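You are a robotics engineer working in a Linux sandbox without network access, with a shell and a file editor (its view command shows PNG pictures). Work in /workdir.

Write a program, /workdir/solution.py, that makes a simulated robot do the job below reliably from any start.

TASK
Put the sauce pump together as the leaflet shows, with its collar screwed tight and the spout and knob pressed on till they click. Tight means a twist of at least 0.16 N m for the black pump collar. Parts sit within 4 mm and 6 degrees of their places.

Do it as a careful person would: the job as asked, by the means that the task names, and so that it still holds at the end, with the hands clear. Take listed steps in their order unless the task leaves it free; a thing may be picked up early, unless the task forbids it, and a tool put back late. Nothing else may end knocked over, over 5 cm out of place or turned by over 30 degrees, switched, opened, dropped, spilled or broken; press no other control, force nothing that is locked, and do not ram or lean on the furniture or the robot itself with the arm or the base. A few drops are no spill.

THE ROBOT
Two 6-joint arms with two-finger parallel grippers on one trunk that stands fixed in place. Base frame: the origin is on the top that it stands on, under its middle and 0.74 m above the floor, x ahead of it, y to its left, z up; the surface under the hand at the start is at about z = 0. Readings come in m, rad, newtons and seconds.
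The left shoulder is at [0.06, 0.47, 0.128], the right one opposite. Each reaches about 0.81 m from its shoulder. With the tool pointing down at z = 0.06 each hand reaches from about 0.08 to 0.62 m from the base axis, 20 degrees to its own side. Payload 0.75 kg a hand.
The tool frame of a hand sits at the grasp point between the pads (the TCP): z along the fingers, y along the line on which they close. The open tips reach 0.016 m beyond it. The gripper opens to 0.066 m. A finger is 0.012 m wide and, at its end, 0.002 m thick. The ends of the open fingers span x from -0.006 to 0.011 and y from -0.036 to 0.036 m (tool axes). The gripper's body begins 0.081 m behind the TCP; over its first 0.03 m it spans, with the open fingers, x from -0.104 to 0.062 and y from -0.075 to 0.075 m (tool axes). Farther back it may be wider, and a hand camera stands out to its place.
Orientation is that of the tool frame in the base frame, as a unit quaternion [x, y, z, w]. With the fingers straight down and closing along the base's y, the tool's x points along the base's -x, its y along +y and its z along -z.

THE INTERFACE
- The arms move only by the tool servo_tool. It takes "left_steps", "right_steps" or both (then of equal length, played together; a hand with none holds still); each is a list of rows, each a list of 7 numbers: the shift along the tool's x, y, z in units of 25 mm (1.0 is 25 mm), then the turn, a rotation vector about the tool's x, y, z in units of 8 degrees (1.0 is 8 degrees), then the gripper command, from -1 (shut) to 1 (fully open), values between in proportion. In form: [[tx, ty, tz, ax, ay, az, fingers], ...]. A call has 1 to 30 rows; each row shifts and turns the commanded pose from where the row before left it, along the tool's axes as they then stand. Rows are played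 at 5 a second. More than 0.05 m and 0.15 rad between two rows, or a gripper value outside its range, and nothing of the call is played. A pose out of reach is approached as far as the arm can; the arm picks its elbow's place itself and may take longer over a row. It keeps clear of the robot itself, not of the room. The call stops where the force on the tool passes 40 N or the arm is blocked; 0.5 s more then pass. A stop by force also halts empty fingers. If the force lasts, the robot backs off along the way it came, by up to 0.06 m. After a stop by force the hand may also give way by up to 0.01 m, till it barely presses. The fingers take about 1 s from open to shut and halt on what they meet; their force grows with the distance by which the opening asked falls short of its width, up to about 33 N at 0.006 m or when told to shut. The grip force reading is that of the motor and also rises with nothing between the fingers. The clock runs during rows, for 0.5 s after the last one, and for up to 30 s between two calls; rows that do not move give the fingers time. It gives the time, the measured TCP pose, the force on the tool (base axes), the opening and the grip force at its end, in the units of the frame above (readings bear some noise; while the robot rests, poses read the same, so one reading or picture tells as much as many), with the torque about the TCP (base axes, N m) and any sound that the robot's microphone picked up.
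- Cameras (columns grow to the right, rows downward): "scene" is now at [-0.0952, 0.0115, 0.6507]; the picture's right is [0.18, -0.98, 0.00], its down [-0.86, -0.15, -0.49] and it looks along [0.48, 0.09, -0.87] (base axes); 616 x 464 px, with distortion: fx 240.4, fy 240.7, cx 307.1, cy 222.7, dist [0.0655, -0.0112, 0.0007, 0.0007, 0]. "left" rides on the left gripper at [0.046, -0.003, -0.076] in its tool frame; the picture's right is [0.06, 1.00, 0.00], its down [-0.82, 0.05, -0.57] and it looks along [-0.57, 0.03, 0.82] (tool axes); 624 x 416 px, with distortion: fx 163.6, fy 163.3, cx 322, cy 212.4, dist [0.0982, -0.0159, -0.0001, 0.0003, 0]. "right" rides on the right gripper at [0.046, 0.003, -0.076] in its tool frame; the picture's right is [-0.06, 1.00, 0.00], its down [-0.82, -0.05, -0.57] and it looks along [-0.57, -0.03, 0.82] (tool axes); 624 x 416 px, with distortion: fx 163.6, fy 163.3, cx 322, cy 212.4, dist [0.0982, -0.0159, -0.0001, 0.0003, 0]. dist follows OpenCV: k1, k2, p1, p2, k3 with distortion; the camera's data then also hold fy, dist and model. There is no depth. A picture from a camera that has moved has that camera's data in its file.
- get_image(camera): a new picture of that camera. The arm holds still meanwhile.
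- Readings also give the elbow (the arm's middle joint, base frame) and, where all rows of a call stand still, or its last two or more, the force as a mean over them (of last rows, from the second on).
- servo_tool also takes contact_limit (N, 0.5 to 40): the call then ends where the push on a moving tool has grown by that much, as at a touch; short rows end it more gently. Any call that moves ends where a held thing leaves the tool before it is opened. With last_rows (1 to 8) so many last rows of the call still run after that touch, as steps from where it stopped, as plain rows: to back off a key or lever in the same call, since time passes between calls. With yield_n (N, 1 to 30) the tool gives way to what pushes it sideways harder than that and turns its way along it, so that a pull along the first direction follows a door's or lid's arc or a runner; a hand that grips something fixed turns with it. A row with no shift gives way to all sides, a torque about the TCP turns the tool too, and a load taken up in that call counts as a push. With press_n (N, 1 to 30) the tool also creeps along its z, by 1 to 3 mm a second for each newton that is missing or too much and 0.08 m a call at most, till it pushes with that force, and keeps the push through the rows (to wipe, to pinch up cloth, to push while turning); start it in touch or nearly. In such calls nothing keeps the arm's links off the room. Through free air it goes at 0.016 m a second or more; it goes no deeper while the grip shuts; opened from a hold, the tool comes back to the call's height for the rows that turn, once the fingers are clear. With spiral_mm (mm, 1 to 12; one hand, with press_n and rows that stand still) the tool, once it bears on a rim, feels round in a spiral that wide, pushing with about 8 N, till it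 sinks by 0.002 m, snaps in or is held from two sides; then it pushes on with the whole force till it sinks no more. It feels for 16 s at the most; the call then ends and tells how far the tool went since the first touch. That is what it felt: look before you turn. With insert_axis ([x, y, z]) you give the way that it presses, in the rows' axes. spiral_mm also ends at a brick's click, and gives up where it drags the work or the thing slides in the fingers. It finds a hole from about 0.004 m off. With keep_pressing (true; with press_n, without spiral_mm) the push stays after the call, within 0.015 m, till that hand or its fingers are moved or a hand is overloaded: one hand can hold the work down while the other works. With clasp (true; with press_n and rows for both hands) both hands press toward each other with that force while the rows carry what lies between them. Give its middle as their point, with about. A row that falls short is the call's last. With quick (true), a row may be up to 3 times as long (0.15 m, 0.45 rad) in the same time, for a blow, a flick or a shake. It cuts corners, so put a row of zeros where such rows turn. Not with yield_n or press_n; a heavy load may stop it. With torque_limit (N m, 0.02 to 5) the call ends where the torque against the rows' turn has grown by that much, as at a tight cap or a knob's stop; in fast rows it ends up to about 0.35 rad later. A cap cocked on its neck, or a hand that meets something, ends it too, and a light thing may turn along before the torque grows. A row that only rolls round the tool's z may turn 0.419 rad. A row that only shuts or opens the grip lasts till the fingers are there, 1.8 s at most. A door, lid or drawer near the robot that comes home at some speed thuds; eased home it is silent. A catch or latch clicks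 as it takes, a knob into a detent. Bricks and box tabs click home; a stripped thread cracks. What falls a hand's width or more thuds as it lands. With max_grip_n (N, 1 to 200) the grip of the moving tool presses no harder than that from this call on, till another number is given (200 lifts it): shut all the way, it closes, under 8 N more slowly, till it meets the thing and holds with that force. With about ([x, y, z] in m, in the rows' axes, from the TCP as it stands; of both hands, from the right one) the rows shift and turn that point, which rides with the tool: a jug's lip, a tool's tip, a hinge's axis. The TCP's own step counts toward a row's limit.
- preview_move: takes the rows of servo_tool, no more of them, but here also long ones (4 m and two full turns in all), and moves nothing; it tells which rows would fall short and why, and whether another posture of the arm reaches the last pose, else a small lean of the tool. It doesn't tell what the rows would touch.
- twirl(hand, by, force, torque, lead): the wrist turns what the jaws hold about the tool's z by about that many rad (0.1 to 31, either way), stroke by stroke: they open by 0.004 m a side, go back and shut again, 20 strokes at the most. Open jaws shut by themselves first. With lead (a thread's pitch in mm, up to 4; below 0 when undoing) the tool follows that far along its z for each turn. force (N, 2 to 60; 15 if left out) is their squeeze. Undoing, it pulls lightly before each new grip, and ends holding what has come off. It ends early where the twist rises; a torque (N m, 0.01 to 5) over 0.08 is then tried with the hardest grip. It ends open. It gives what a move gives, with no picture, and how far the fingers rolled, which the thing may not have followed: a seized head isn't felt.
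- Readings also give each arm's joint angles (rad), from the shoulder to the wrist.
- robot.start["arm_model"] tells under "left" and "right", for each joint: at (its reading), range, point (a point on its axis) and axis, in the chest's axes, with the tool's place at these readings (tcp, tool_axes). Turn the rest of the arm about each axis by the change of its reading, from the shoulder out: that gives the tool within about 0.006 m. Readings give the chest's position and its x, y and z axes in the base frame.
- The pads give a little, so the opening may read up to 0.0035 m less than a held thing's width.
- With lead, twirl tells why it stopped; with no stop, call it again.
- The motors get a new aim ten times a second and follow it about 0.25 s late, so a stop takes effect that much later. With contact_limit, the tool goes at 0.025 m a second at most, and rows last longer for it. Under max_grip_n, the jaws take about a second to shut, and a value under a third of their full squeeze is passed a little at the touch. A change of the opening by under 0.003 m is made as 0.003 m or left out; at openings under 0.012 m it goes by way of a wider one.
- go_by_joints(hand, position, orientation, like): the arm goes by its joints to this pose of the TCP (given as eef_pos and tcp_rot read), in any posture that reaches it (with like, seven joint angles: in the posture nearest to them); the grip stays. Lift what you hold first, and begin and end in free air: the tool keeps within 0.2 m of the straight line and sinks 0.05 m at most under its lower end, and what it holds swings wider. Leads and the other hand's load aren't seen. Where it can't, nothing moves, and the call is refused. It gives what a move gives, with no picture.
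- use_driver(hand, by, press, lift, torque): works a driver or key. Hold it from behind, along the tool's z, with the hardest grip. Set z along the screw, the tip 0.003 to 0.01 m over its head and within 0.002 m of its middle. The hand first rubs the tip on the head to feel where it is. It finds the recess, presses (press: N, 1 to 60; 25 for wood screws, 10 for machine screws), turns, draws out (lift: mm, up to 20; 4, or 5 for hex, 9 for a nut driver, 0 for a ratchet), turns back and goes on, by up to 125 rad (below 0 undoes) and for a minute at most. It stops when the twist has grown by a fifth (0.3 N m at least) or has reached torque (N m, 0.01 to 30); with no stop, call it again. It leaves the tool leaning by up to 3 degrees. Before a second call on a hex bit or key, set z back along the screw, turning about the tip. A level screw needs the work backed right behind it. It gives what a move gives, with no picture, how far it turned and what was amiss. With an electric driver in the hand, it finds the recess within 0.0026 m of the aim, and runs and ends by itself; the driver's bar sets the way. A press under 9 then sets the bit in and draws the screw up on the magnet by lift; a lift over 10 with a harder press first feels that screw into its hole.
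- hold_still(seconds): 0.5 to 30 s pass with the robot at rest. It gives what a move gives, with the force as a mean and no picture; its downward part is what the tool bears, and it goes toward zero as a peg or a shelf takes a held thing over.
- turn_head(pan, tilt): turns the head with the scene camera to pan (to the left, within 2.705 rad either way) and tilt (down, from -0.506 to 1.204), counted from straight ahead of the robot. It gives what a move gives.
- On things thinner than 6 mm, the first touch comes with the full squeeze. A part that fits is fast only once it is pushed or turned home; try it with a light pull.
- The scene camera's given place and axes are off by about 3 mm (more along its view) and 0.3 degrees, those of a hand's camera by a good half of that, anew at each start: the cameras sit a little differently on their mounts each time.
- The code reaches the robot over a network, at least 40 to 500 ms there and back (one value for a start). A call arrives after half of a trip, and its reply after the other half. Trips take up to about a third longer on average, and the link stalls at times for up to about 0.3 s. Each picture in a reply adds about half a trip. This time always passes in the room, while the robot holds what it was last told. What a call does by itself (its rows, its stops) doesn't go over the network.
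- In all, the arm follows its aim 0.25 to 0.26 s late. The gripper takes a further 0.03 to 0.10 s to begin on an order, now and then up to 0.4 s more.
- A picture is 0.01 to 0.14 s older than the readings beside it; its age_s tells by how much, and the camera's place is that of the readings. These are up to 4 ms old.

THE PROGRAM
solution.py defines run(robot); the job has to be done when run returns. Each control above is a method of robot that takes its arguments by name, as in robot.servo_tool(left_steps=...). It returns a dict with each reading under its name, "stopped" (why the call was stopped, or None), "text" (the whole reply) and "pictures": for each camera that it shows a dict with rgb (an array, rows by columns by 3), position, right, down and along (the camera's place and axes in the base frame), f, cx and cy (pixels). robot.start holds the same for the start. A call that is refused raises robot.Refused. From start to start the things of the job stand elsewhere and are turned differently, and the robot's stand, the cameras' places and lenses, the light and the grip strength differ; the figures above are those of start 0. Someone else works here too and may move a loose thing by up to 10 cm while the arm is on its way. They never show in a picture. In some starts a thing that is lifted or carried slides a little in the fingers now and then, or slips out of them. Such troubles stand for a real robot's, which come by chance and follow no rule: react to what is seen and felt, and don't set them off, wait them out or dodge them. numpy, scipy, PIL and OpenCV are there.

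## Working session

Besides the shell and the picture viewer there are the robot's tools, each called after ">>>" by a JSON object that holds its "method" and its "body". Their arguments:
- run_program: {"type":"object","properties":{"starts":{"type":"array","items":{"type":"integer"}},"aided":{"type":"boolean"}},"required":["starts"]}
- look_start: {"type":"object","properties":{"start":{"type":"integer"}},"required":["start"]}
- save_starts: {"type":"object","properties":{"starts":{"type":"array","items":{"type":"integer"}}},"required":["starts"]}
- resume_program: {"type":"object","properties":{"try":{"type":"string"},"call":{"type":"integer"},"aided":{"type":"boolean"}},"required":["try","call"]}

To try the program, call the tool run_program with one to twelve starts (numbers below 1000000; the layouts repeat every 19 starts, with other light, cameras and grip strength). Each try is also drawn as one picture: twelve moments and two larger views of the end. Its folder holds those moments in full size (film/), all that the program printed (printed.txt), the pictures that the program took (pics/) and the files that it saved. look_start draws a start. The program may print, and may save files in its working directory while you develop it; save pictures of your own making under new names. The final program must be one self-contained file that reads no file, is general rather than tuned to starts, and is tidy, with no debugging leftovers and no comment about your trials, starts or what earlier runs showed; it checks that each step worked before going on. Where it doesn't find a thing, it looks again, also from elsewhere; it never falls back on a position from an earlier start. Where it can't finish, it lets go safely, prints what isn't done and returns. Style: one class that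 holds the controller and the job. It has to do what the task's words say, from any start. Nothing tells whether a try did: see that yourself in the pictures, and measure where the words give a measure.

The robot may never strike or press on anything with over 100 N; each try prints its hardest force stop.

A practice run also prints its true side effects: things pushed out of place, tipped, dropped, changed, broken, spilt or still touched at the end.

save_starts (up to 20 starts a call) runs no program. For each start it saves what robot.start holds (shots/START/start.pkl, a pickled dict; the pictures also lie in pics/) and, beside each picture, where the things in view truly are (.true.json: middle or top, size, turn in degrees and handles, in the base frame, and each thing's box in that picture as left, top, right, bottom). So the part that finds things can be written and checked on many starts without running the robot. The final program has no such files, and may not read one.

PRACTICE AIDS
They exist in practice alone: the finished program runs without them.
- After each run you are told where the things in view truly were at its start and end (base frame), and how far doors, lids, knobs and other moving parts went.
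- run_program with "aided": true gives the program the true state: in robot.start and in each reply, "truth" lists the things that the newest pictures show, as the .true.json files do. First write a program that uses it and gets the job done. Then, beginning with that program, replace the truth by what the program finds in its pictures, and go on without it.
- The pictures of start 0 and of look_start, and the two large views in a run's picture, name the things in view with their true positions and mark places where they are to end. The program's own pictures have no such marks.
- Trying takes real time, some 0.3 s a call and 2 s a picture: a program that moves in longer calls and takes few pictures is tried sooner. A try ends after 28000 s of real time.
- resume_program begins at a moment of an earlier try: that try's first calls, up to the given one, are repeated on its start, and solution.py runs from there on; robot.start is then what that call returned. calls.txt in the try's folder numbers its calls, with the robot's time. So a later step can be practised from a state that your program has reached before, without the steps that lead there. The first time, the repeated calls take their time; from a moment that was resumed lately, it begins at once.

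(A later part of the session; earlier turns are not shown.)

View /workdir/dev/m0.png

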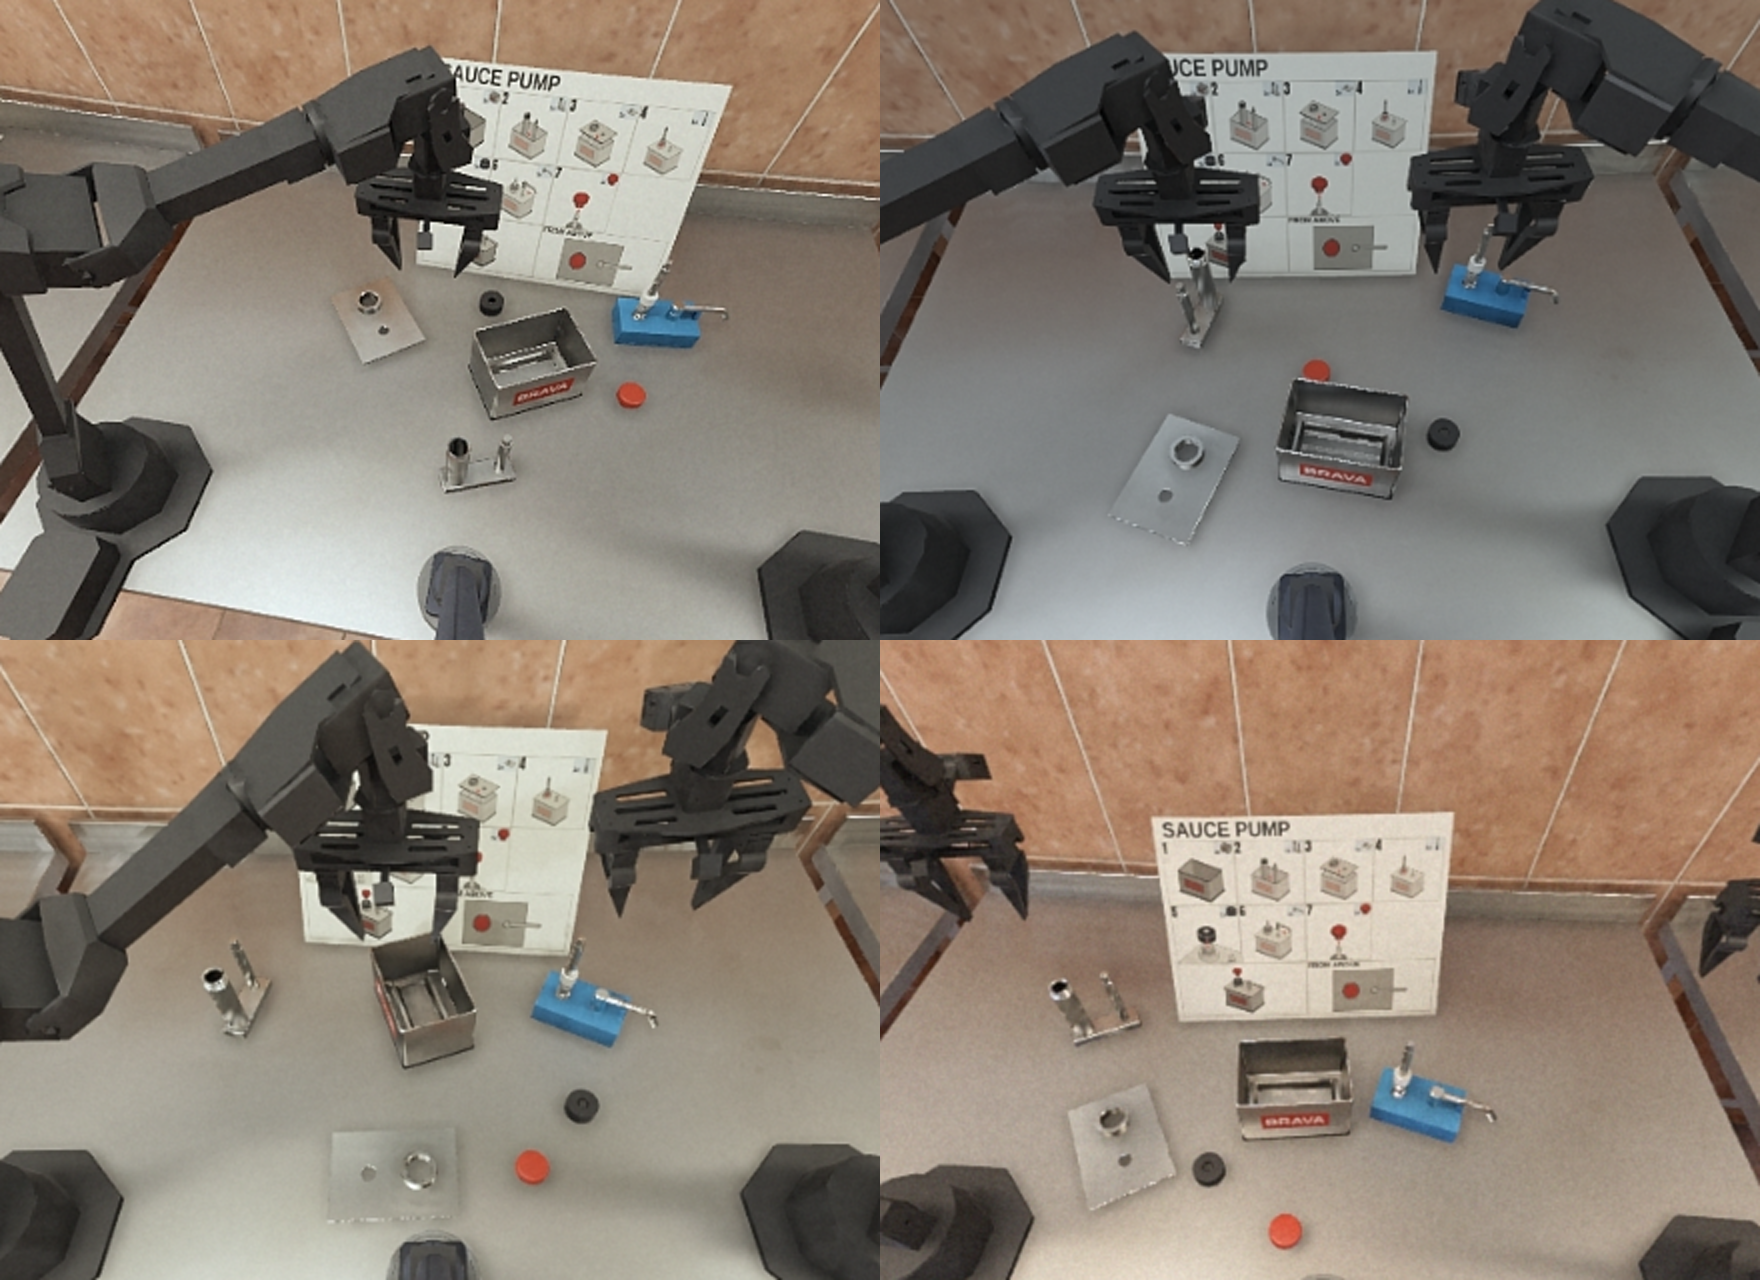

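View /workdir/dev/m1.png

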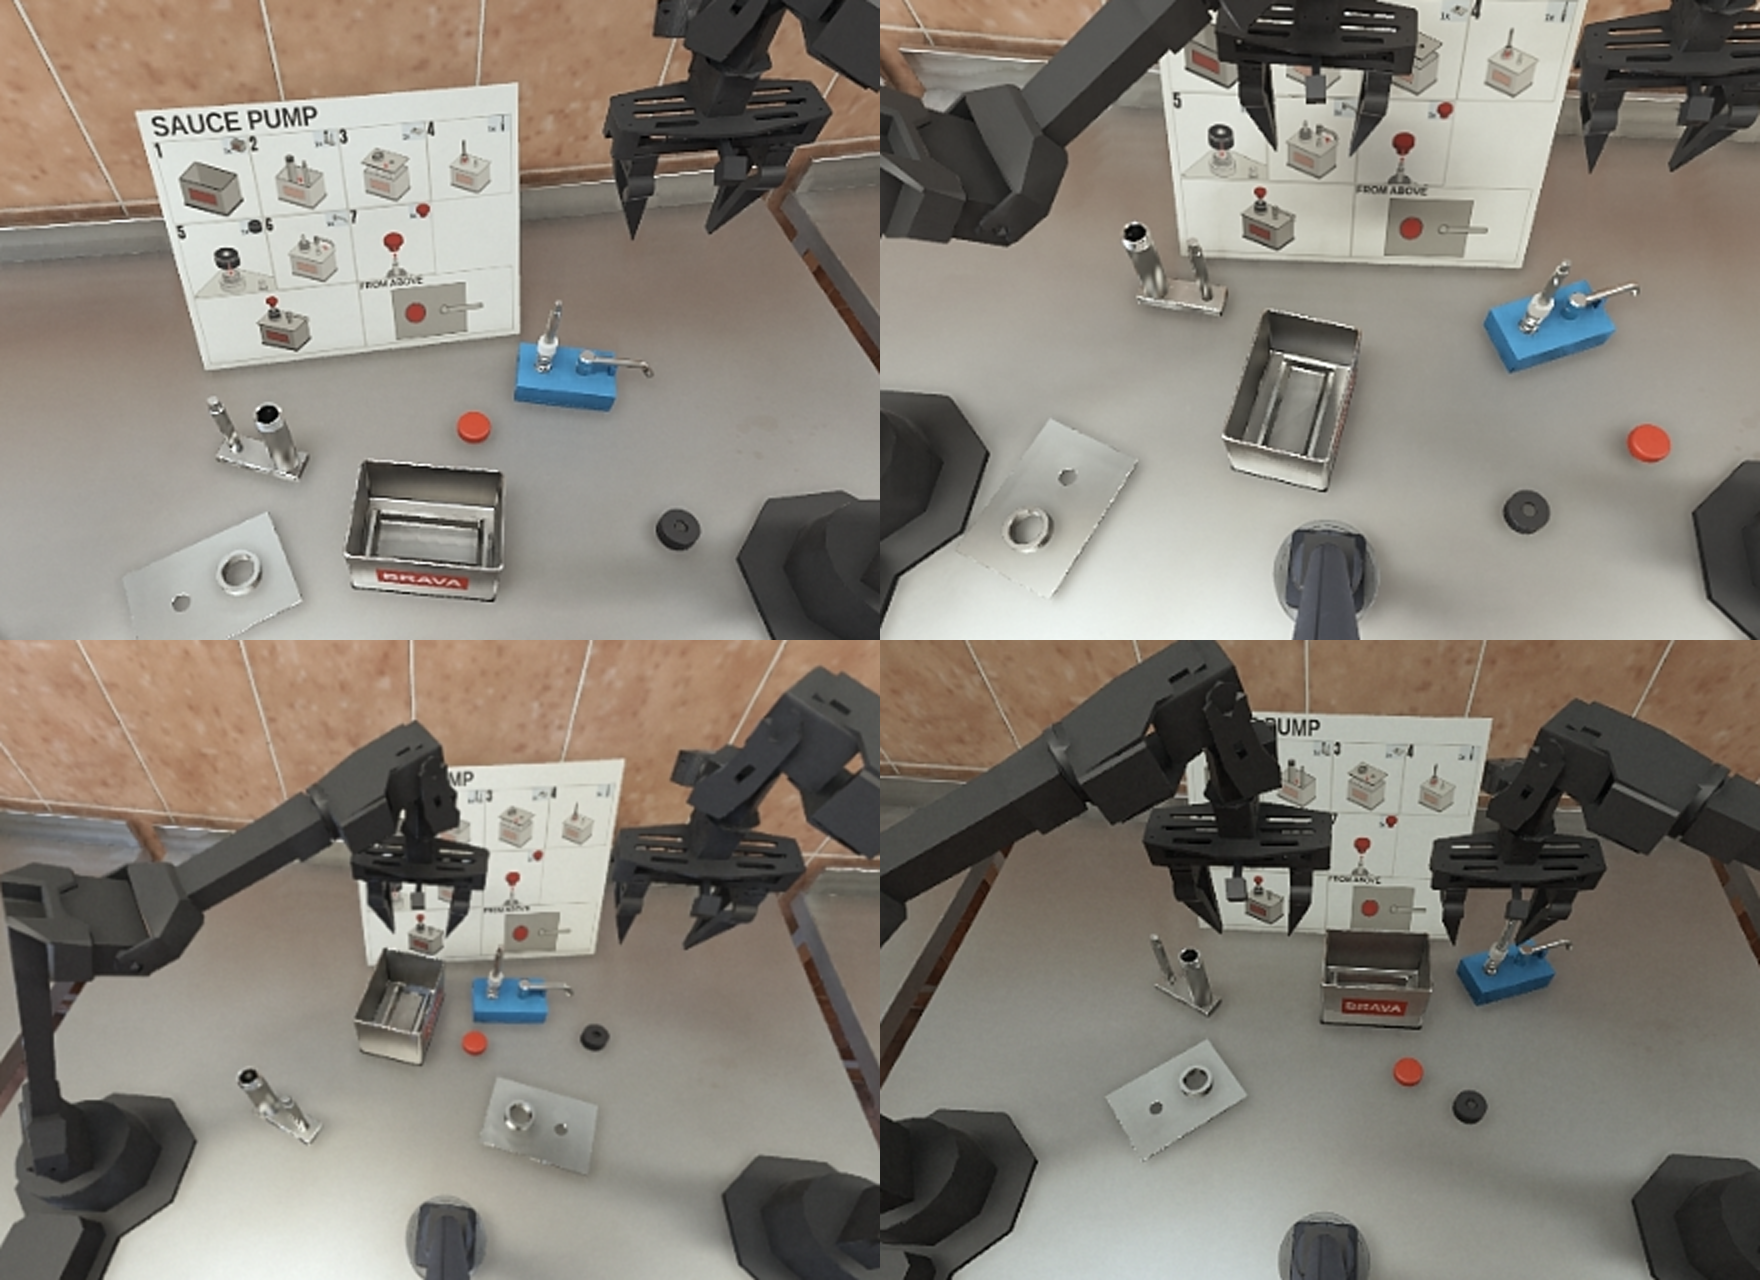

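View /workdir/dev/m2.png

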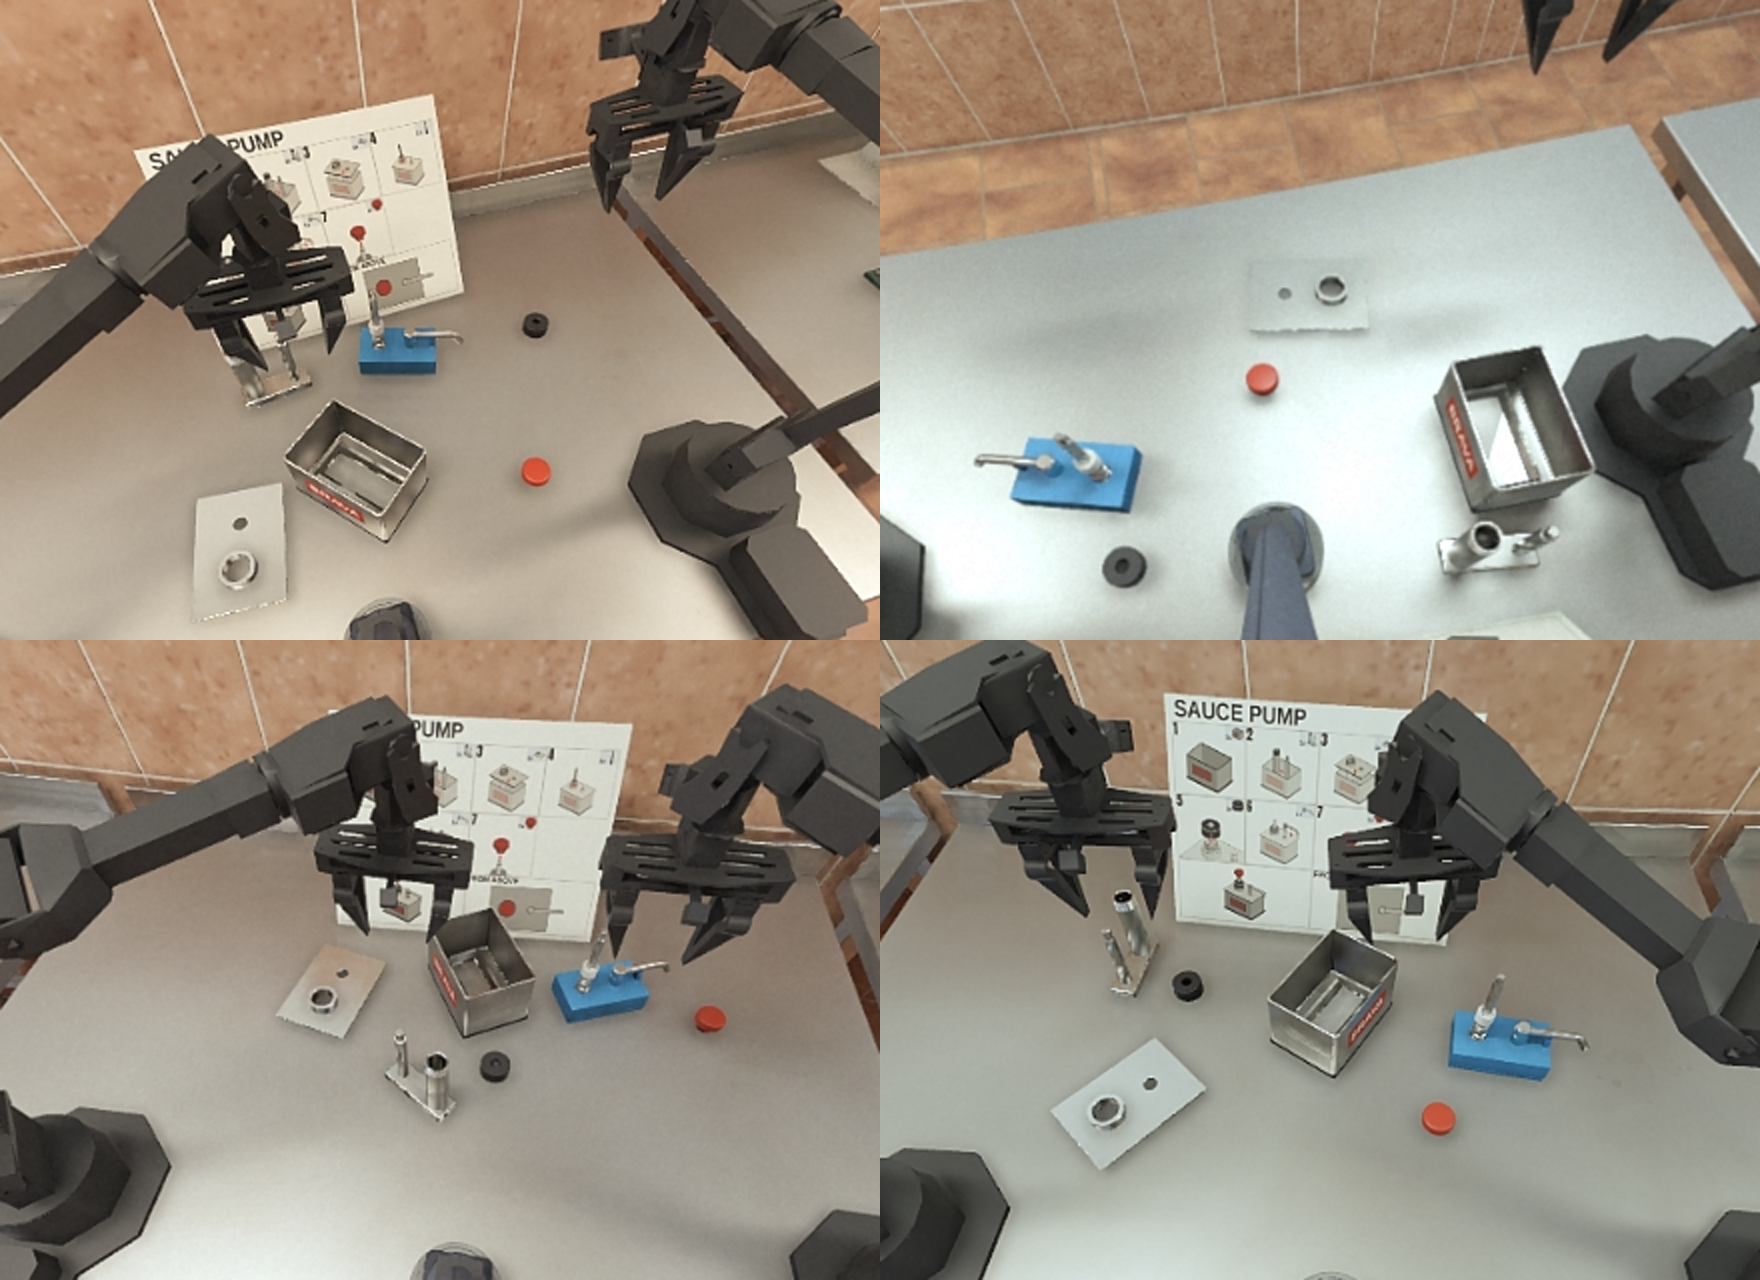

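View /workdir/shots/9/pics/000_scene.png

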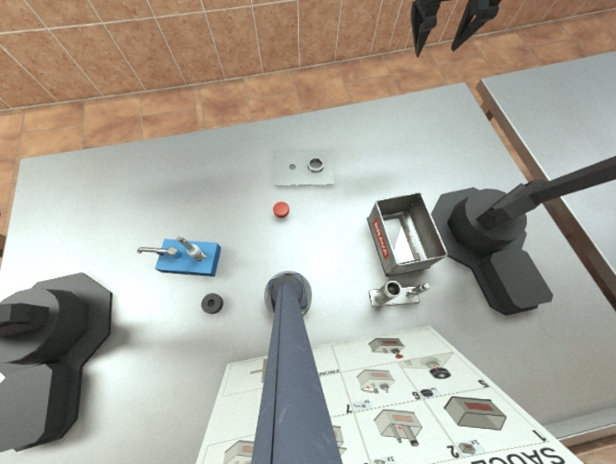

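```bash
cd /workdir; cat > dev/lib0.py <<'E'
import numpy as np, pickle, time
from scipy.spatial.transform import Rotation as Rot
np.set_printoptions(precision=4, suppress=True, linewidth=200)
def down(yaw, tilt=0.0):
    """tool pointing down; camera looks toward heading yaw (deg); tilt leans the fingers toward the heading"""
    R0=np.diag([-1.,1,-1])
    return Rot.from_euler('z',yaw,degrees=True).as_matrix()@Rot.from_euler('y',-tilt,degrees=True).as_matrix()@R0
class B:
    def __init__(s,robot):
        s.r=robot; s.last=robot.start; s.g={'left':1.,'right':1.}; s.log=[]
    def pose(s,h):
        return np.array(s.last[h+'_eef_pos']),Rot.from_quat(s.last[h+'_tcp_rot']).as_matrix()
    def call(s,name,**k):
        o=getattr(s.r,name)(**k)
        s.last={**s.last,**o}
        s.log.append((name,k,o))
        return o
    def go(s,h,p,R,**k):
        try:
            o=s.call('go_by_joints',hand=h,position=[float(v) for v in p],orientation=[float(v) for v in Rot.from_matrix(R).as_quat()],**k)
        except s.r.Refused as e:
            print('refused',h,p,e); return None
        q,Q=s.pose(h)
        print('go',h,np.array(p),'err',(q-p)*1000,np.degrees(Rot.from_matrix(Q@R.T).as_rotvec()),o['stopped'],o['time_s'])
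        return o
    def pic(s,c):
        return s.call('get_image',camera=c)
    def save(s,n='log.pkl'):
        pickle.dump((s.r.start,s.log),open(n,'wb'))
E
cat > dev/e1.py <<'E'
def run(robot):
    b=B(robot)
    T={t['name']:t for t in (robot.start['truth'] if isinstance(robot.start['truth'],list) else robot.start['truth']['things'])}
    print(robot.start['truth'])
    h='left'
    o=b.go(h,[0.35,0.25,0.25],down(0)); print(o['text'], o.keys())
    for row in ([0]*6,[0]*6,[0,0,0.2,0,0,0],[0,0,0.2,0,0,0],[0,0,-0.2,0,0,0],[0,0,-0.2,0,0,0],[0.04,0,0,0,0,0],[0.04,0,0,0,0,0],[0.04,0,0,0,0,0],[0.04,0,0,0,0,0],[-0.04,0,0,0,0,0],[-0.04,0,0,0,0,0],[-0.04,0,0,0,0,0],[-0.04,0,0,0,0,0]):
        o=b.call('servo_tool',left_steps=[list(row)+[1]])
        print(row,o['left_eef_pos'],o['left_tcp_rot'],o['left_contact_force'],o['time_s'],list(o['pictures']))
    print(o['text'])
    # leaflet
    for p in ([0.42,0.12,0.25],[0.42,0.0,0.25],[0.42,-0.09,0.25],[0.42,-0.06,0.16],[0.42,0.0,0.16],[0.42,0.12,0.16]):
        b.go(h,p,down(0,10)); o=b.pic(h)
    print(o['text'],o.keys())
    b.save()
E
cat dev/lib0.py dev/e1.py > solution.py
```

```text
(no output)
```

>>> {"method": "run_program", "body": {"starts": [4], "aided": true}}

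```text
start 4: the program ran to its end; ended at 24 s after 27 calls; force stops 0; side effects: none; picture: runs/003_start4/film.png
truly, at the start (base frame, m): steel sauce well middle [0.158, -0.041, 0.048], turned 77.0 degrees; pump body middle [0.293, 0.139, 0.057], turned 66.0 degrees; pump lid middle [0.142, 0.186, 0.012], turned 110.0 degrees; pump plunger middle [0.361, -0.214, 0.078], turned -106.0 degrees; black pump collar middle [0.139, -0.315, 0.01], turned -157.0 degrees; pump spout middle [0.338, -0.298, 0.05], turned -106.0 degrees; red pump knob middle [0.292, -0.115, 0.014], turned -113.0 degrees; pump parts holder middle [0.353, -0.243, 0.026], turned -106.0 degrees; leaflet middle [0.534, 0.006, 0.133], turned -89.0 degrees
truly, at the end (base frame, m): steel sauce well middle [0.158, -0.041, 0.048], turned 77.0 degrees; pump body middle [0.293, 0.139, 0.057], turned 66.0 degrees; pump lid middle [0.142, 0.186, 0.012], turned 110.0 degrees; pump plunger middle [0.361, -0.214, 0.078], turned -106.0 degrees; black pump collar middle [0.139, -0.315, 0.01], turned -157.0 degrees; pump spout middle [0.338, -0.298, 0.05], turned -106.0 degrees; red pump knob middle [0.292, -0.115, 0.014], turned -113.0 degrees; leaflet middle [0.534, 0.006, 0.133], turned -89.0 degrees; pump parts holder middle [0.353, -0.243, 0.026], turned -106.0 degrees
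 0.2509, 0.2437] [0.001, 1.0, 0.003, -0.003] [1.0, -1.4, 3.3] 4.9 []
[0, 0, 0.2, 0, 0, 0] [0.3503, 0.2507, 0.2385] [0.0, 1.0, 0.003, -0.002] [1.0, -1.3, 2.2] 5.9 []
[0, 0, -0.2, 0, 0, 0] [0.3488, 0.2517, 0.2389] [0.0, 1.0, 0.005, -0.006] [-5.7, 5.3, -5.0] 7.0 []
[0, 0, -0.2, 0, 0, 0] [0.3493, 0.2514, 0.2444] [0.0, 1.0, 0.005, -0.005] [-5.7, 4.1, -4.7] 8.0 []
[0.04, 0, 0, 0, 0, 0] [0.3494, 0.2513, 0.2445] [0.0, 1.0, 0.005, -0.005] [-1.7, 1.9, -1.4] 9.0 []
[0.04, 0, 0, 0, 0, 0] [0.3493, 0.2512, 0.2445] [0.0, 1.0, 0.005, -0.005] [2.6, -2.8, 2.3] 10.1 []
[0.04, 0, 0, 0, 0, 0] [0.349, 0.2509, 0.2444] [0.0, 1.0, 0.005, -0.005] [2.8, -0.1, 0.7] 11.2 []
[0.04, 0, 0, 0, 0, 0] [0.3478, 0.2498, 0.2445] [0.0, 1.0, 0.005, -0.005] [3.5, -2.8, 1.8] 12.3 []
[-0.04, 0, 0, 0, 0, 0] [0.3477, 0.2498, 0.2444] [0.0, 1.0, 0.005, -0.005] [2.5, -1.9, 2.3] 13.3 []
[-0.04, 0, 0, 0, 0, 0] [0.3476, 0.2498, 0.2444] [0.0, 1.0, 0.005, -0.006] [0.4, -0.8, -0.4] 14.3 []
[-0.04, 0, 0, 0, 0, 0] [0.3476, 0.2498, 0.2444] [0.0, 1.0, 0.005, -0.006] [-1.7, 0.4, -2.4] 15.4 []
[-0.04, 0, 0, 0, 0, 0] [0.3477, 0.2497, 0.2445] [0.0, 1.0, 0.005, -0.005] [-4.5, 2.5, -2.6] 16.5 []
time_s: 16.5
left_eef_pos: [0.3477, 0.2497, 0.2445]
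left_tcp_rot: [0.0, 1.0, 0.005, -0.005]
left_contact_force: [-4.5, 2.5, -2.6]
left_torque: [-0.06, -0.08, 0.01]
left_gripper_width: 0.0659
left_gripper_force: 0.1
left_joint angles: [0.654, 0.021, 0.0, 1.491, -0.002, 1.646, 0.653]
left_elbow: [0.1119, 0.4301, 0.4269]
right_eef_pos: [0.3116, -0.2786, 0.2985]
right_tcp_rot: [-0.001, 1.0, -0.004, -0.005]
right_contact_force: [-1.0, -0.6, -0.2]
right_torque: [0.05, -0.05, 0.01]
right_gripper_width: 0.0659
right_gripper_force: 0.0
right_joint angles: [0.651, -0.11, 0.0, 1.461, 0.0, 1.805, 0.648]
right_elbow: [0.081, -0.4539, 0.4331]
left joints allow a turn about the tool's z of: [3.665, -2.269]
chest position: [0.0001, -0.0001, 0.1279]
chest axes: [[1.0, 0.0, 0.0], [0.0, 1.0, 0.0], [0.0, 0.0, 1.0]]
head pan, tilt: [-0.138, 0.981]
go left [0.42 0.12 0.25] err [-2.   0.8 -8.3] [ 0.829   1.0532 -0.2725] None 18.2
refused left [0.42, 0.0, 0.25] it found no way there; nothing moved
refused left [0.42, -0.09, 0.25] it found no way there; nothing moved
refused left [0.42, -0.06, 0.16] it found no way there; nothing moved
refused left [0.42, 0.0, 0.16] it found no way there; nothing moved
go left [0.42 0.12 0.16] err [ -0.6  -0.5 -17.3] [ 1.5144  1.6245 -0.2127] None 23.7
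taken dict_keys(['stopped', 'text', 'taken', 'truth', 'pictures'])
```

```bash
cd /workdir; ls runs/003_start4 runs/003_start4/pics; head -c 5000 runs/003_start4/printed.txt; cat runs/003_start4/calls.txt | cut -c1-150 | tail -8
```

```text
runs/003_start4:
calls.txt
film
film.png
log.pkl
pics
printed.txt
solution.py

runs/003_start4/pics:
000_left.json
000_left.png
000_right.json
000_right.png
000_scene.json
000_scene.png
020_left.json
020_left.png
022_left.json
022_left.png
024_left.json
024_left.png
026_left.json
026_left.png
029_left.json
029_left.png
031_left.json
031_left.png
[{'name': 'steel sauce well', 'centre': [0.158, -0.041, 0.048], 'size': [0.15, 0.105, 0.095], 'yaw': 77.0, 'tilt': 0, 'foot_top_z': [0.0, 0.095]}, {'name': 'pump body', 'centre': [0.293, 0.139, 0.057], 'size': [0.104, 0.036, 0.114], 'yaw': 66.0, 'tilt': 0, 'foot_top_z': [0.0, 0.114]}, {'name': 'pump lid', 'centre': [0.142, 0.186, 0.012], 'size': [0.156, 0.111, 0.024], 'yaw': 110.0, 'tilt': 0, 'foot_top_z': [0.0, 0.024]}, {'name': 'pump plunger', 'centre': [0.361, -0.214, 0.078], 'size': [0.022, 0.022, 0.144], 'yaw': -106.0, 'tilt': 0, 'foot_top_z': [0.006, 0.15]}, {'name': 'black pump collar', 'centre': [0.139, -0.315, 0.01], 'size': [0.042, 0.042, 0.02], 'yaw': -157.0, 'tilt': 0, 'foot_top_z': [0.0, 0.02]}, {'name': 'pump spout', 'centre': [0.338, -0.298, 0.05], 'size': [0.094, 0.019, 0.03], 'yaw': -106.0, 'tilt': 1, 'foot_top_z': [0.034, 0.065]}, {'name': 'red pump knob', 'centre': [0.292, -0.115, 0.014], 'size': [0.04, 0.04, 0.028], 'yaw': -113.0, 'tilt': 0, 'foot_top_z': [0.0, 0.028]}, {'name': 'pump parts holder', 'centre': [0.353, -0.243, 0.026], 'size': [0.12, 0.07, 0.052], 'yaw': -106.0, 'tilt': 0, 'foot_top_z': [0.0, 0.052]}, {'name': 'leaflet', 'centre': [0.534, 0.006, 0.133], 'size':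 [0.42, 0.193, 0.265], 'yaw': -89.0, 'tilt': 0, 'foot_top_z': [0.0, 0.265]}]
go left [0.35 0.25 0.25] err [ 0.   1.  -1.2] [ 0.3438  0.1146 -0.1146] None 1.7
time_s: 1.7
left_eef_pos: [0.35, 0.251, 0.2488]
left_tcp_rot: [0.001, 1.0, 0.003, -0.001]
left_contact_force: [0.8, -1.2, 3.4]
left_torque: [0.16, 0.14, 0.01]
left_gripper_width: 0.0659
left_gripper_force: 0.1
left_joint angles: [0.648, 0.019, 0.0, 1.48, -0.002, 1.649, 0.646]
left_elbow: [0.1121, 0.431, 0.4271]
right_eef_pos: [0.3115, -0.2787, 0.2978]
right_tcp_rot: [-0.001, 1.0, -0.004, -0.005]
right_contact_force: [-2.7, -1.3, -3.0]
right_torque: [0.16, -0.16, 0.04]
right_gripper_width: 0.0659
right_gripper_force: 0.1
right_joint angles: [0.651, -0.112, 0.0, 1.464, 0.0, 1.803, 0.648]
right_elbow: [0.081, -0.4539, 0.4331]
chest position: [0.0001, -0.0001, 0.1279]
chest axes: [[1.0, 0.0, 0.0], [0.0, 1.0, 0.0], [0.0, 0.0, 1.0]]
head pan, tilt: [-0.138, 0.981] dict_keys(['stopped', 'text', 'time_s', 'left_eef_pos', 'left_tcp_rot', 'left_contact_force', 'left_torque', 'left_gripper_width', 'left_gripper_force', 'left_joint angles', 'left_elbow', 'right_eef_pos', 'right_tcp_rot', 'right_contact_force', 'right_torque', 'right_gripper_width', 'right_gripper_force', 'right_joint angles', 'right_elbow', 'chest position', 'chest axes', 'head pan, tilt', 'truth', 'pictures'])
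[0, 0, 0, 0, 0, 0] [0.35, 0.2509, 0.2485] [0.001, 1.0, 0.003, -0.002] [0.2, -0.1, 2.4] 2.7 []
[0, 0, 0, 0, 0, 0] [0.3499, 0.2509, 0.2483] [0.001, 1.0, 0.003, -0.002] [0.0, -0.8, 3.0] 3.8 []
[0, 0, 0.2, 0, 0, 0] [0.3499, 0.2509, 0.2437] [0.001, 1.0, 0.003, -0.003] [1.0, -1.4, 3.3] 4.9 []
[0, 0, 0.2, 0, 0, 0] [0.3503, 0.2507, 0.2385] [0.0, 1.0, 0.003, -0.002] [1.0, -1.3, 2.2] 5.9 []
[0, 0, -0.2, 0, 0, 0] [0.3488, 0.2517, 0.2389] [0.0, 1.0, 0.005, -0.006] [-5.7, 5.3, -5.0] 7.0 []
[0, 0, -0.2, 0, 0, 0] [0.3493, 0.2514, 0.2444] [0.0, 1.0, 0.005, -0.005] [-5.7, 4.1, -4.7] 8.0 []
[0.04, 0, 0, 0, 0, 0] [0.3494, 0.2513, 0.2445] [0.0, 1.0, 0.005, -0.005] [-1.7, 1.9, -1.4] 9.0 []
[0.04, 0, 0, 0, 0, 0] [0.3493, 0.2512, 0.2445] [0.0, 1.0, 0.005, -0.005] [2.6, -2.8, 2.3] 10.1 []
[0.04, 0, 0, 0, 0, 0] [0.349, 0.2509, 0.2444] [0.0, 1.0, 0.005, -0.005] [2.8, -0.1, 0.7] 11.2 []
[0.04, 0, 0, 0, 0, 0] [0.3478, 0.2498, 0.2445] [0.0, 1.0, 0.005, -0.005] [3.5, -2.8, 1.8] 12.3 []
[-0.04, 0, 0, 0, 0, 0] [0.3477, 0.2498, 0.2444] [0.0, 1.0, 0.005, -0.005] [2.5, -1.9, 2.3] 13.3 []
[-0.04, 0, 0, 0, 0, 0] [0.3476, 0.2498, 0.2444] [0.0, 1.0, 0.005, -0.006] [0.4, -0.8, -0.4] 14.3 []
[-0.04, 0, 0, 0, 0, 0] [0.3476, 0.2498, 0.2444] [0.0, 1.0, 0.005, -0.006] [-1.7, 0.4, -2.4] 15.4 []
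[-0.04, 0, 0, 0, 0, 0] [0.3477, 0.2497, 0.2445] [0.0, 1.0, 0.005, -0.005] [-4.5, 2.5, -2.6] 16.5 []
time_s: 16.5
left_eef_pos: [0.3477, 0.2497, 0.2445]
left_tcp_rot: [0.0, 1.0, 0.005, -0.005]
left_contact_force: [-4.5, 2.5, -2.6]
left_torque: [-0.06, -0.08, 0.01]
left_gripper_width: 0.0659
left_gripper_force: 0.1
left_joint angles: [0.654, 0.021, 0.0, 1.491, -0.002, 1.646, 0.653]
left_elbow: [0.1119, 0.4301, 0.4269]
right_eef_pos: [0.3116, -0.2786, 0.2985]
right_tcp_rot: [-0.001, 1.0, -0.004, -0.005]
right_contact_force: [-1.0, -0.6, -0.2]
right_torque: [0.05, -0.05, 0.01]
right_gripper_width: 0.0659
right_gripper_force: 0.0
right_joint angles: [0.651, -0.11, 0.0, 1.461, 0.0, 1.805, 0.648]
right_elbow: [0.081, -0.4539, 0.4331]
left joints allow a turn about the tool's z of: [3.665, -2.269]
chest position: [0.0001, -0.0001, 0.1279]
chest axes: [[1.0, 0.0, 0.0], [0.0, 1.0, 0.0], [0.0, 0.0, 1.0]]
head pan, tilt: [-0.138, 0.981]
go left [0.42 0.12 0.25] err [-2.   0.8 -8.3] [ 0.829   1.0532 -0.2725] None 18.2
refused left [0.42, 0.0, 0.25] it found no way there; nothing moved
refused left [0.42, -0.09, 0.25] it found no way there; nothing moved
refused left [016 18.2 s go_by_joints
17 18.6 s get_image
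18 19.4 s get_image
19 20.3 s get_image
20 21.2 s get_image
21 22.1 s get_image
22 23.7 s go_by_joints
23 24.0 s get_image
```

```bash
cd /workdir; python3 -c "
import cv2,numpy as np
ims=[cv2.imread(f'runs/003_start4/pics/{n}_left.png')[::-1,::-1] for n in ('020','031')]
cv2.imwrite('dev/v.png',np.vstack([cv2.resize(i,None,fx=2,fy=2,interpolation=cv2.INTER_CUBIC) for i in ims]))
"
```

```text
(no output)
```

View /workdir/dev/v.png

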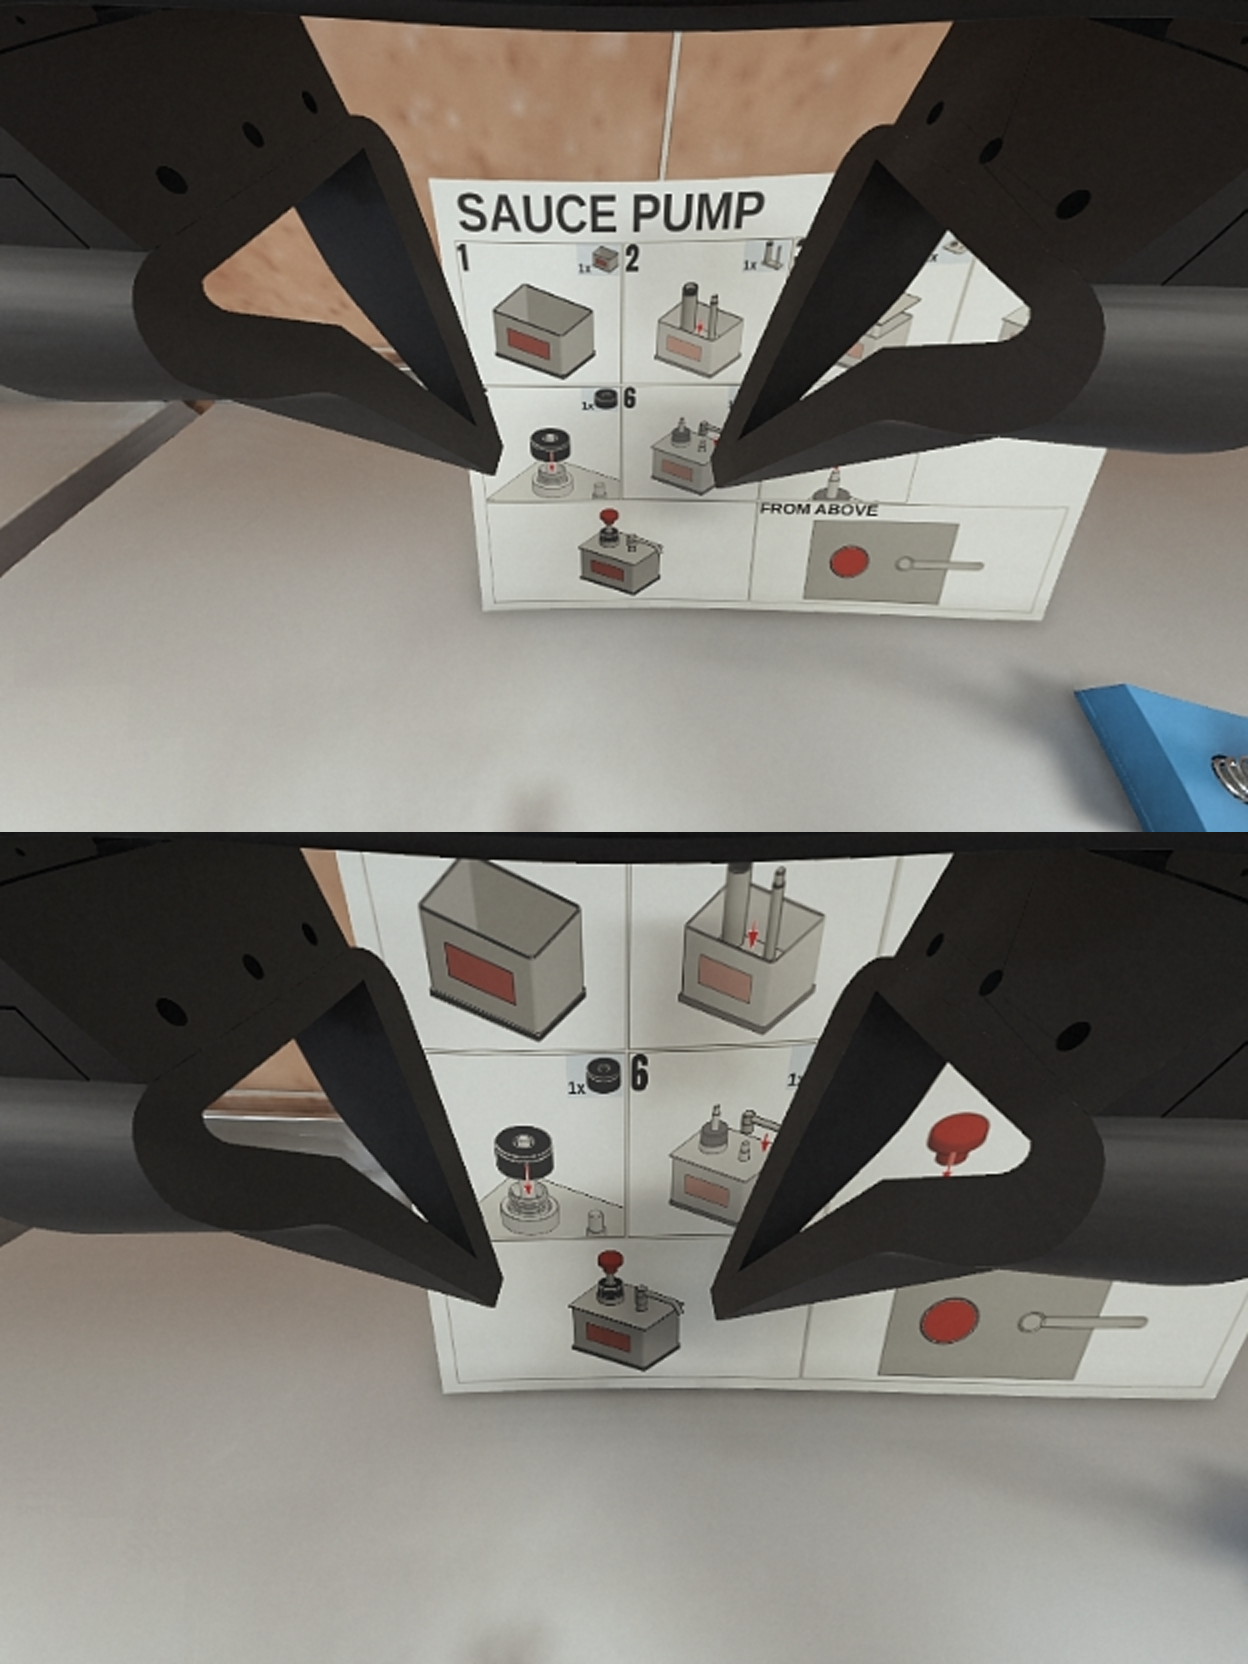

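```bash
cd /workdir; cat >> dev/lib0.py <<'E'
def rz(a): return np.array([[np.cos(a),-np.sin(a),0],[np.sin(a),np.cos(a),0],[0,0,1]])
def ry(a): return np.array([[np.cos(a),0,np.sin(a)],[0,1,0],[-np.sin(a),0,np.cos(a)]])
SH={'left':np.array([0.06,0.47,0.128]),'right':np.array([0.06,-0.47,0.128])}
def reach(h,p,R):
    w=np.asarray(p)-0.2*R[:,2]-SH[h]
    return np.linalg.norm(w)
def view_pose(target,dist,heading,ang,off=28):
    """camera at dist from target, seeing it at ang from vertical, off degrees above picture centre"""
    R=down(heading,ang+off-35)
    d=rz(np.radians(heading))@np.array([np.sin(np.radians(ang)),0,-np.cos(np.radians(ang))])
    c=np.asarray(target)-dist*d
    return c-R@np.array([0.046,0,-0.076]),R
def head(h,p): return np.degrees(np.arctan2(p[1]-SH[h][1],p[0]-SH[h][0]))
E
cat > dev/e2.py <<'E'
def run(robot):
    b=B(robot)
    T={t['name']:t for t in robot.start['truth']}
    def shot(h,tg,dist,hd,ang,tag,off=28):
        p,R=view_pose(tg,dist,hd,ang,off)
        if b.go(h,p+[0,0,0.006],R):
            b.pic(h); b.log[-1][1]['tag']=tag; print('PIC',tag)
    def up(h):
        p,R=b.pose(h); b.go(h,[p[0],p[1],0.28],down(head(h,p),35))
    h='left'
    b.go('right',[0.3,-0.47,0.3],down(0))
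    c=np.array(T['pump body']['centre']); hd=head(h,c)
    shot(h,c+[0,0,0.05],0.13,hd,5,'body top')
    shot(h,c+[0,0,0.03],0.15,hd+25,45,'body 45')
    shot(h,c+[0,0,0.01],0.13,hd+25,65,'body 65',35)
    up(h)
    c=np.array(T['pump lid']['centre']); hd=head(h,c)
    shot(h,c,0.14,hd,5,'lid top')
    shot(h,c,0.12,hd+30,50,'lid 50')
    up(h)
    c=np.array(T['steel sauce well']['centre']); hd=head(h,c)
    shot(h,c,0.17,hd,10,'well top')
    shot(h,c,0.17,hd,30,'well 30')
    b.go(h,[0.3,0.47,0.3],down(0))
    h='right'
    c=np.array(T['steel sauce well']['centre']); hd=head(h,c)
    shot(h,c,0.17,hd,0,'well top r')
    up(h)
    c=np.array(T['red pump knob']['centre']); hd=head(h,c)
    shot(h,c,0.12,hd+40,25,'knob')
    up(h)
    c=np.array(T['black pump collar']['centre']); hd=head(h,c)
    shot(h,c,0.11,hd,10,'collar')
    up(h)
    c=np.array(T['pump plunger']['centre']); hd=head(h,c)
    shot(h,c+[0,0,0.03],0.12,hd-30,65,'plunger',35)
    c=np.array(T['pump spout']['centre']); hd=head(h,c)
    shot(h,c,0.09,hd-30,60,'spout',35)
    up(h)
    shot(h,c,0.11,hd-30,5,'spout top')
    up(h)
    b.save()
E
cat dev/lib0.py dev/e2.py > solution.py
cat > dev/sheet.py <<'E'
import pickle,sys,cv2,numpy as np
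def pics(run):
    st,log=pickle.load(open(run+'/log.pkl','rb'))
    return [(k.get('tag',''),c,p) for n,k,o in log for c,p in o.get('pictures',{}).items()]
def sheet(ims,cols,out='dev/v.png'):
    h=max(i.shape[0] for i in ims); w=max(i.shape[1] for i in ims)
    ims=[np.pad(i,((0,h-i.shape[0]),(0,w-i.shape[1]),(0,0))) for i in ims]
    while len(ims)%cols: ims.append(ims[0]*0)
    cv2.imwrite(out,np.vstack([np.hstack(ims[k:k+cols]) for k in range(0,len(ims),cols)])[:,:,::-1])
E
```

```text
(no output)
```

>>> {"method": "run_program", "body": {"starts": [4], "aided": true}}

```text
start 4: the program ran to its end; ended at 53 s after 35 calls; force stops 0; side effects: none; picture: runs/004_start4/film.png
truly, at the start (base frame, m): steel sauce well middle [0.158, -0.041, 0.048], turned 77.0 degrees; pump body middle [0.293, 0.139, 0.057], turned 66.0 degrees; pump lid middle [0.142, 0.186, 0.012], turned 110.0 degrees; pump plunger middle [0.361, -0.214, 0.078], turned -106.0 degrees; black pump collar middle [0.139, -0.315, 0.01], turned -157.0 degrees; pump spout middle [0.338, -0.298, 0.05], turned -106.0 degrees; red pump knob middle [0.292, -0.115, 0.014], turned -113.0 degrees; pump parts holder middle [0.353, -0.243, 0.026], turned -106.0 degrees; leaflet middle [0.534, 0.006, 0.133], turned -89.0 degrees
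truly, at the end (base frame, m): steel sauce well middle [0.158, -0.041, 0.048], turned 77.0 degrees; pump body middle [0.293, 0.139, 0.057], turned 66.0 degrees; pump lid middle [0.179, 0.278, 0.012], turned 113.0 degrees; pump plunger middle [0.361, -0.214, 0.078], turned -106.0 degrees; black pump collar middle [0.139, -0.315, 0.01], turned -157.0 degrees; pump spout middle [0.338, -0.298, 0.05], turned -106.0 degrees; red pump knob middle [0.292, -0.115, 0.014], turned -113.0 degrees; pump parts holder middle [0.353, -0.243, 0.026], turned -106.0 degrees; leaflet middle [0.534, 0.006, 0.133], turned -89.0 degrees
go right [ 0.3  -0.47  0.3 ] err [ 3.   0.2 -3.6] [-0.2292  0.573   0.    ] None 1.7
go left [0.3114 0.1128 0.1649] err [-2.3136  3.4584 -6.4462] [ 1.0587  0.8081 -0.0663] None 3.8
PIC body top
go left [0.273  0.1505 0.1675] err [ 0.3708  0.4361 -8.6976] [1.3861 0.9864 0.3329] None 6.3
PIC body 45
go left [0.2674 0.1537 0.1375] err [ 0.3846  0.2136 -1.4115] [0.2369 0.2856 0.2798] None 9.1
PIC body 65
go left [0.2678 0.1539 0.28  ] err [ -0.6   0.2 -14.7] [1.8279 1.0537 0.2233] None 12.6
go left [0.1506 0.1561 0.0799] err [ 0.5679 -0.8034 -0.0082] [-0.4305 -0.1011  0.1555] None 14.1
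PIC lid top
go left [0.1374 0.1905 0.0709] err [ 1.0488  1.4272 -3.6236] [1.0471 0.0073 0.3592] None 17.1
PIC lid 50
go left [0.1384 0.1919 0.28  ] err [  0.4   0.5 -11. ] [1.6036 0.3212 0.246 ] None 20.0
go left [ 0.1618 -0.061   0.1479] err [ 0.5588  2.6293 -8.3289] [1.202  0.0785 0.1818] None 22.5
PIC well top
go left [ 0.1556 -0.0283  0.1492] err [  0.7412   0.2708 -16.5396] [2.2411 0.5691 0.2513] None 24.9
PIC well 30
go left [0.3  0.47 0.3 ] err [ 3.2 -0.4 -3.3] [ 0.      0.573  -0.1146] None 28.1
go right [ 0.1661 -0.0055  0.143 ] err [-1.3052 -3.7811 -6.9605] [-1.2836  0.3448  0.1662] None 30.6
PIC well top r
go right [ 0.1648 -0.0093  0.28  ] err [  1.1   2.3 -13.4] [-1.8668  0.4905  0.0435] None 32.9
go right [ 0.29   -0.0986  0.0707] err [-0.7341 -1.5023 -1.6914] [-0.5687  0.1949  0.0168] None 34.7
PIC knob
go right [ 0.2893 -0.1001  0.28  ] err [  0.5   0.8 -16.6] [-2.029   1.1891 -0.1268] None 36.9
go right [ 0.153  -0.2875  0.0508] err [-0.5922 -1.3531 -2.3405] [-0.7374  0.3993 -0.0628] None 39.0
PIC collar
go right [ 0.1524 -0.2889  0.28  ] err [ 0.  -0.3 -7.6] [-1.1135  0.636   0.0459] None 41.2
go right [ 0.3409 -0.2177  0.1743] err [-0.0974 -0.8173 -1.6854] [-0.2218  0.1522 -0.4459] None 43.9
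PIC plunger
go right [ 0.3489 -0.2977  0.1028] err [-0.5706  0.3688 -0.3372] [-0.0501 -0.0022 -0.0542] None 45.7
PIC spout
go right [ 0.3483 -0.2973  0.28  ] err [ -0.6   0.2 -11.4] [-0.9778  1.32   -0.0855] None 49.2
go right [ 0.3717 -0.297   0.088 ] err [-4.1168 -1.8274 -4.9223] [-0.4317  0.6285  0.3243] None 50.9
PIC spout top
go right [ 0.3676 -0.2988  0.28  ] err [ -0.1  -0.9 -12.2] [-0.8687  2.0237 -0.291 ] None 53.1
```

```bash
cd /workdir; python3 -c "
import sys; sys.path.insert(0,'dev')
from sheet import *
P=pics('runs/004_start4')
ims=[cv2.resize(p['rgb'][::-1,::-1][150:,160:460],None,fx=2,fy=2,interpolation=cv2.INTER_CUBIC) for t,c,p in P]
sheet(ims[:6],3,'dev/v.png'); sheet(ims[6:],3,'dev/v2.png')
"
```

```text
(no output)
```

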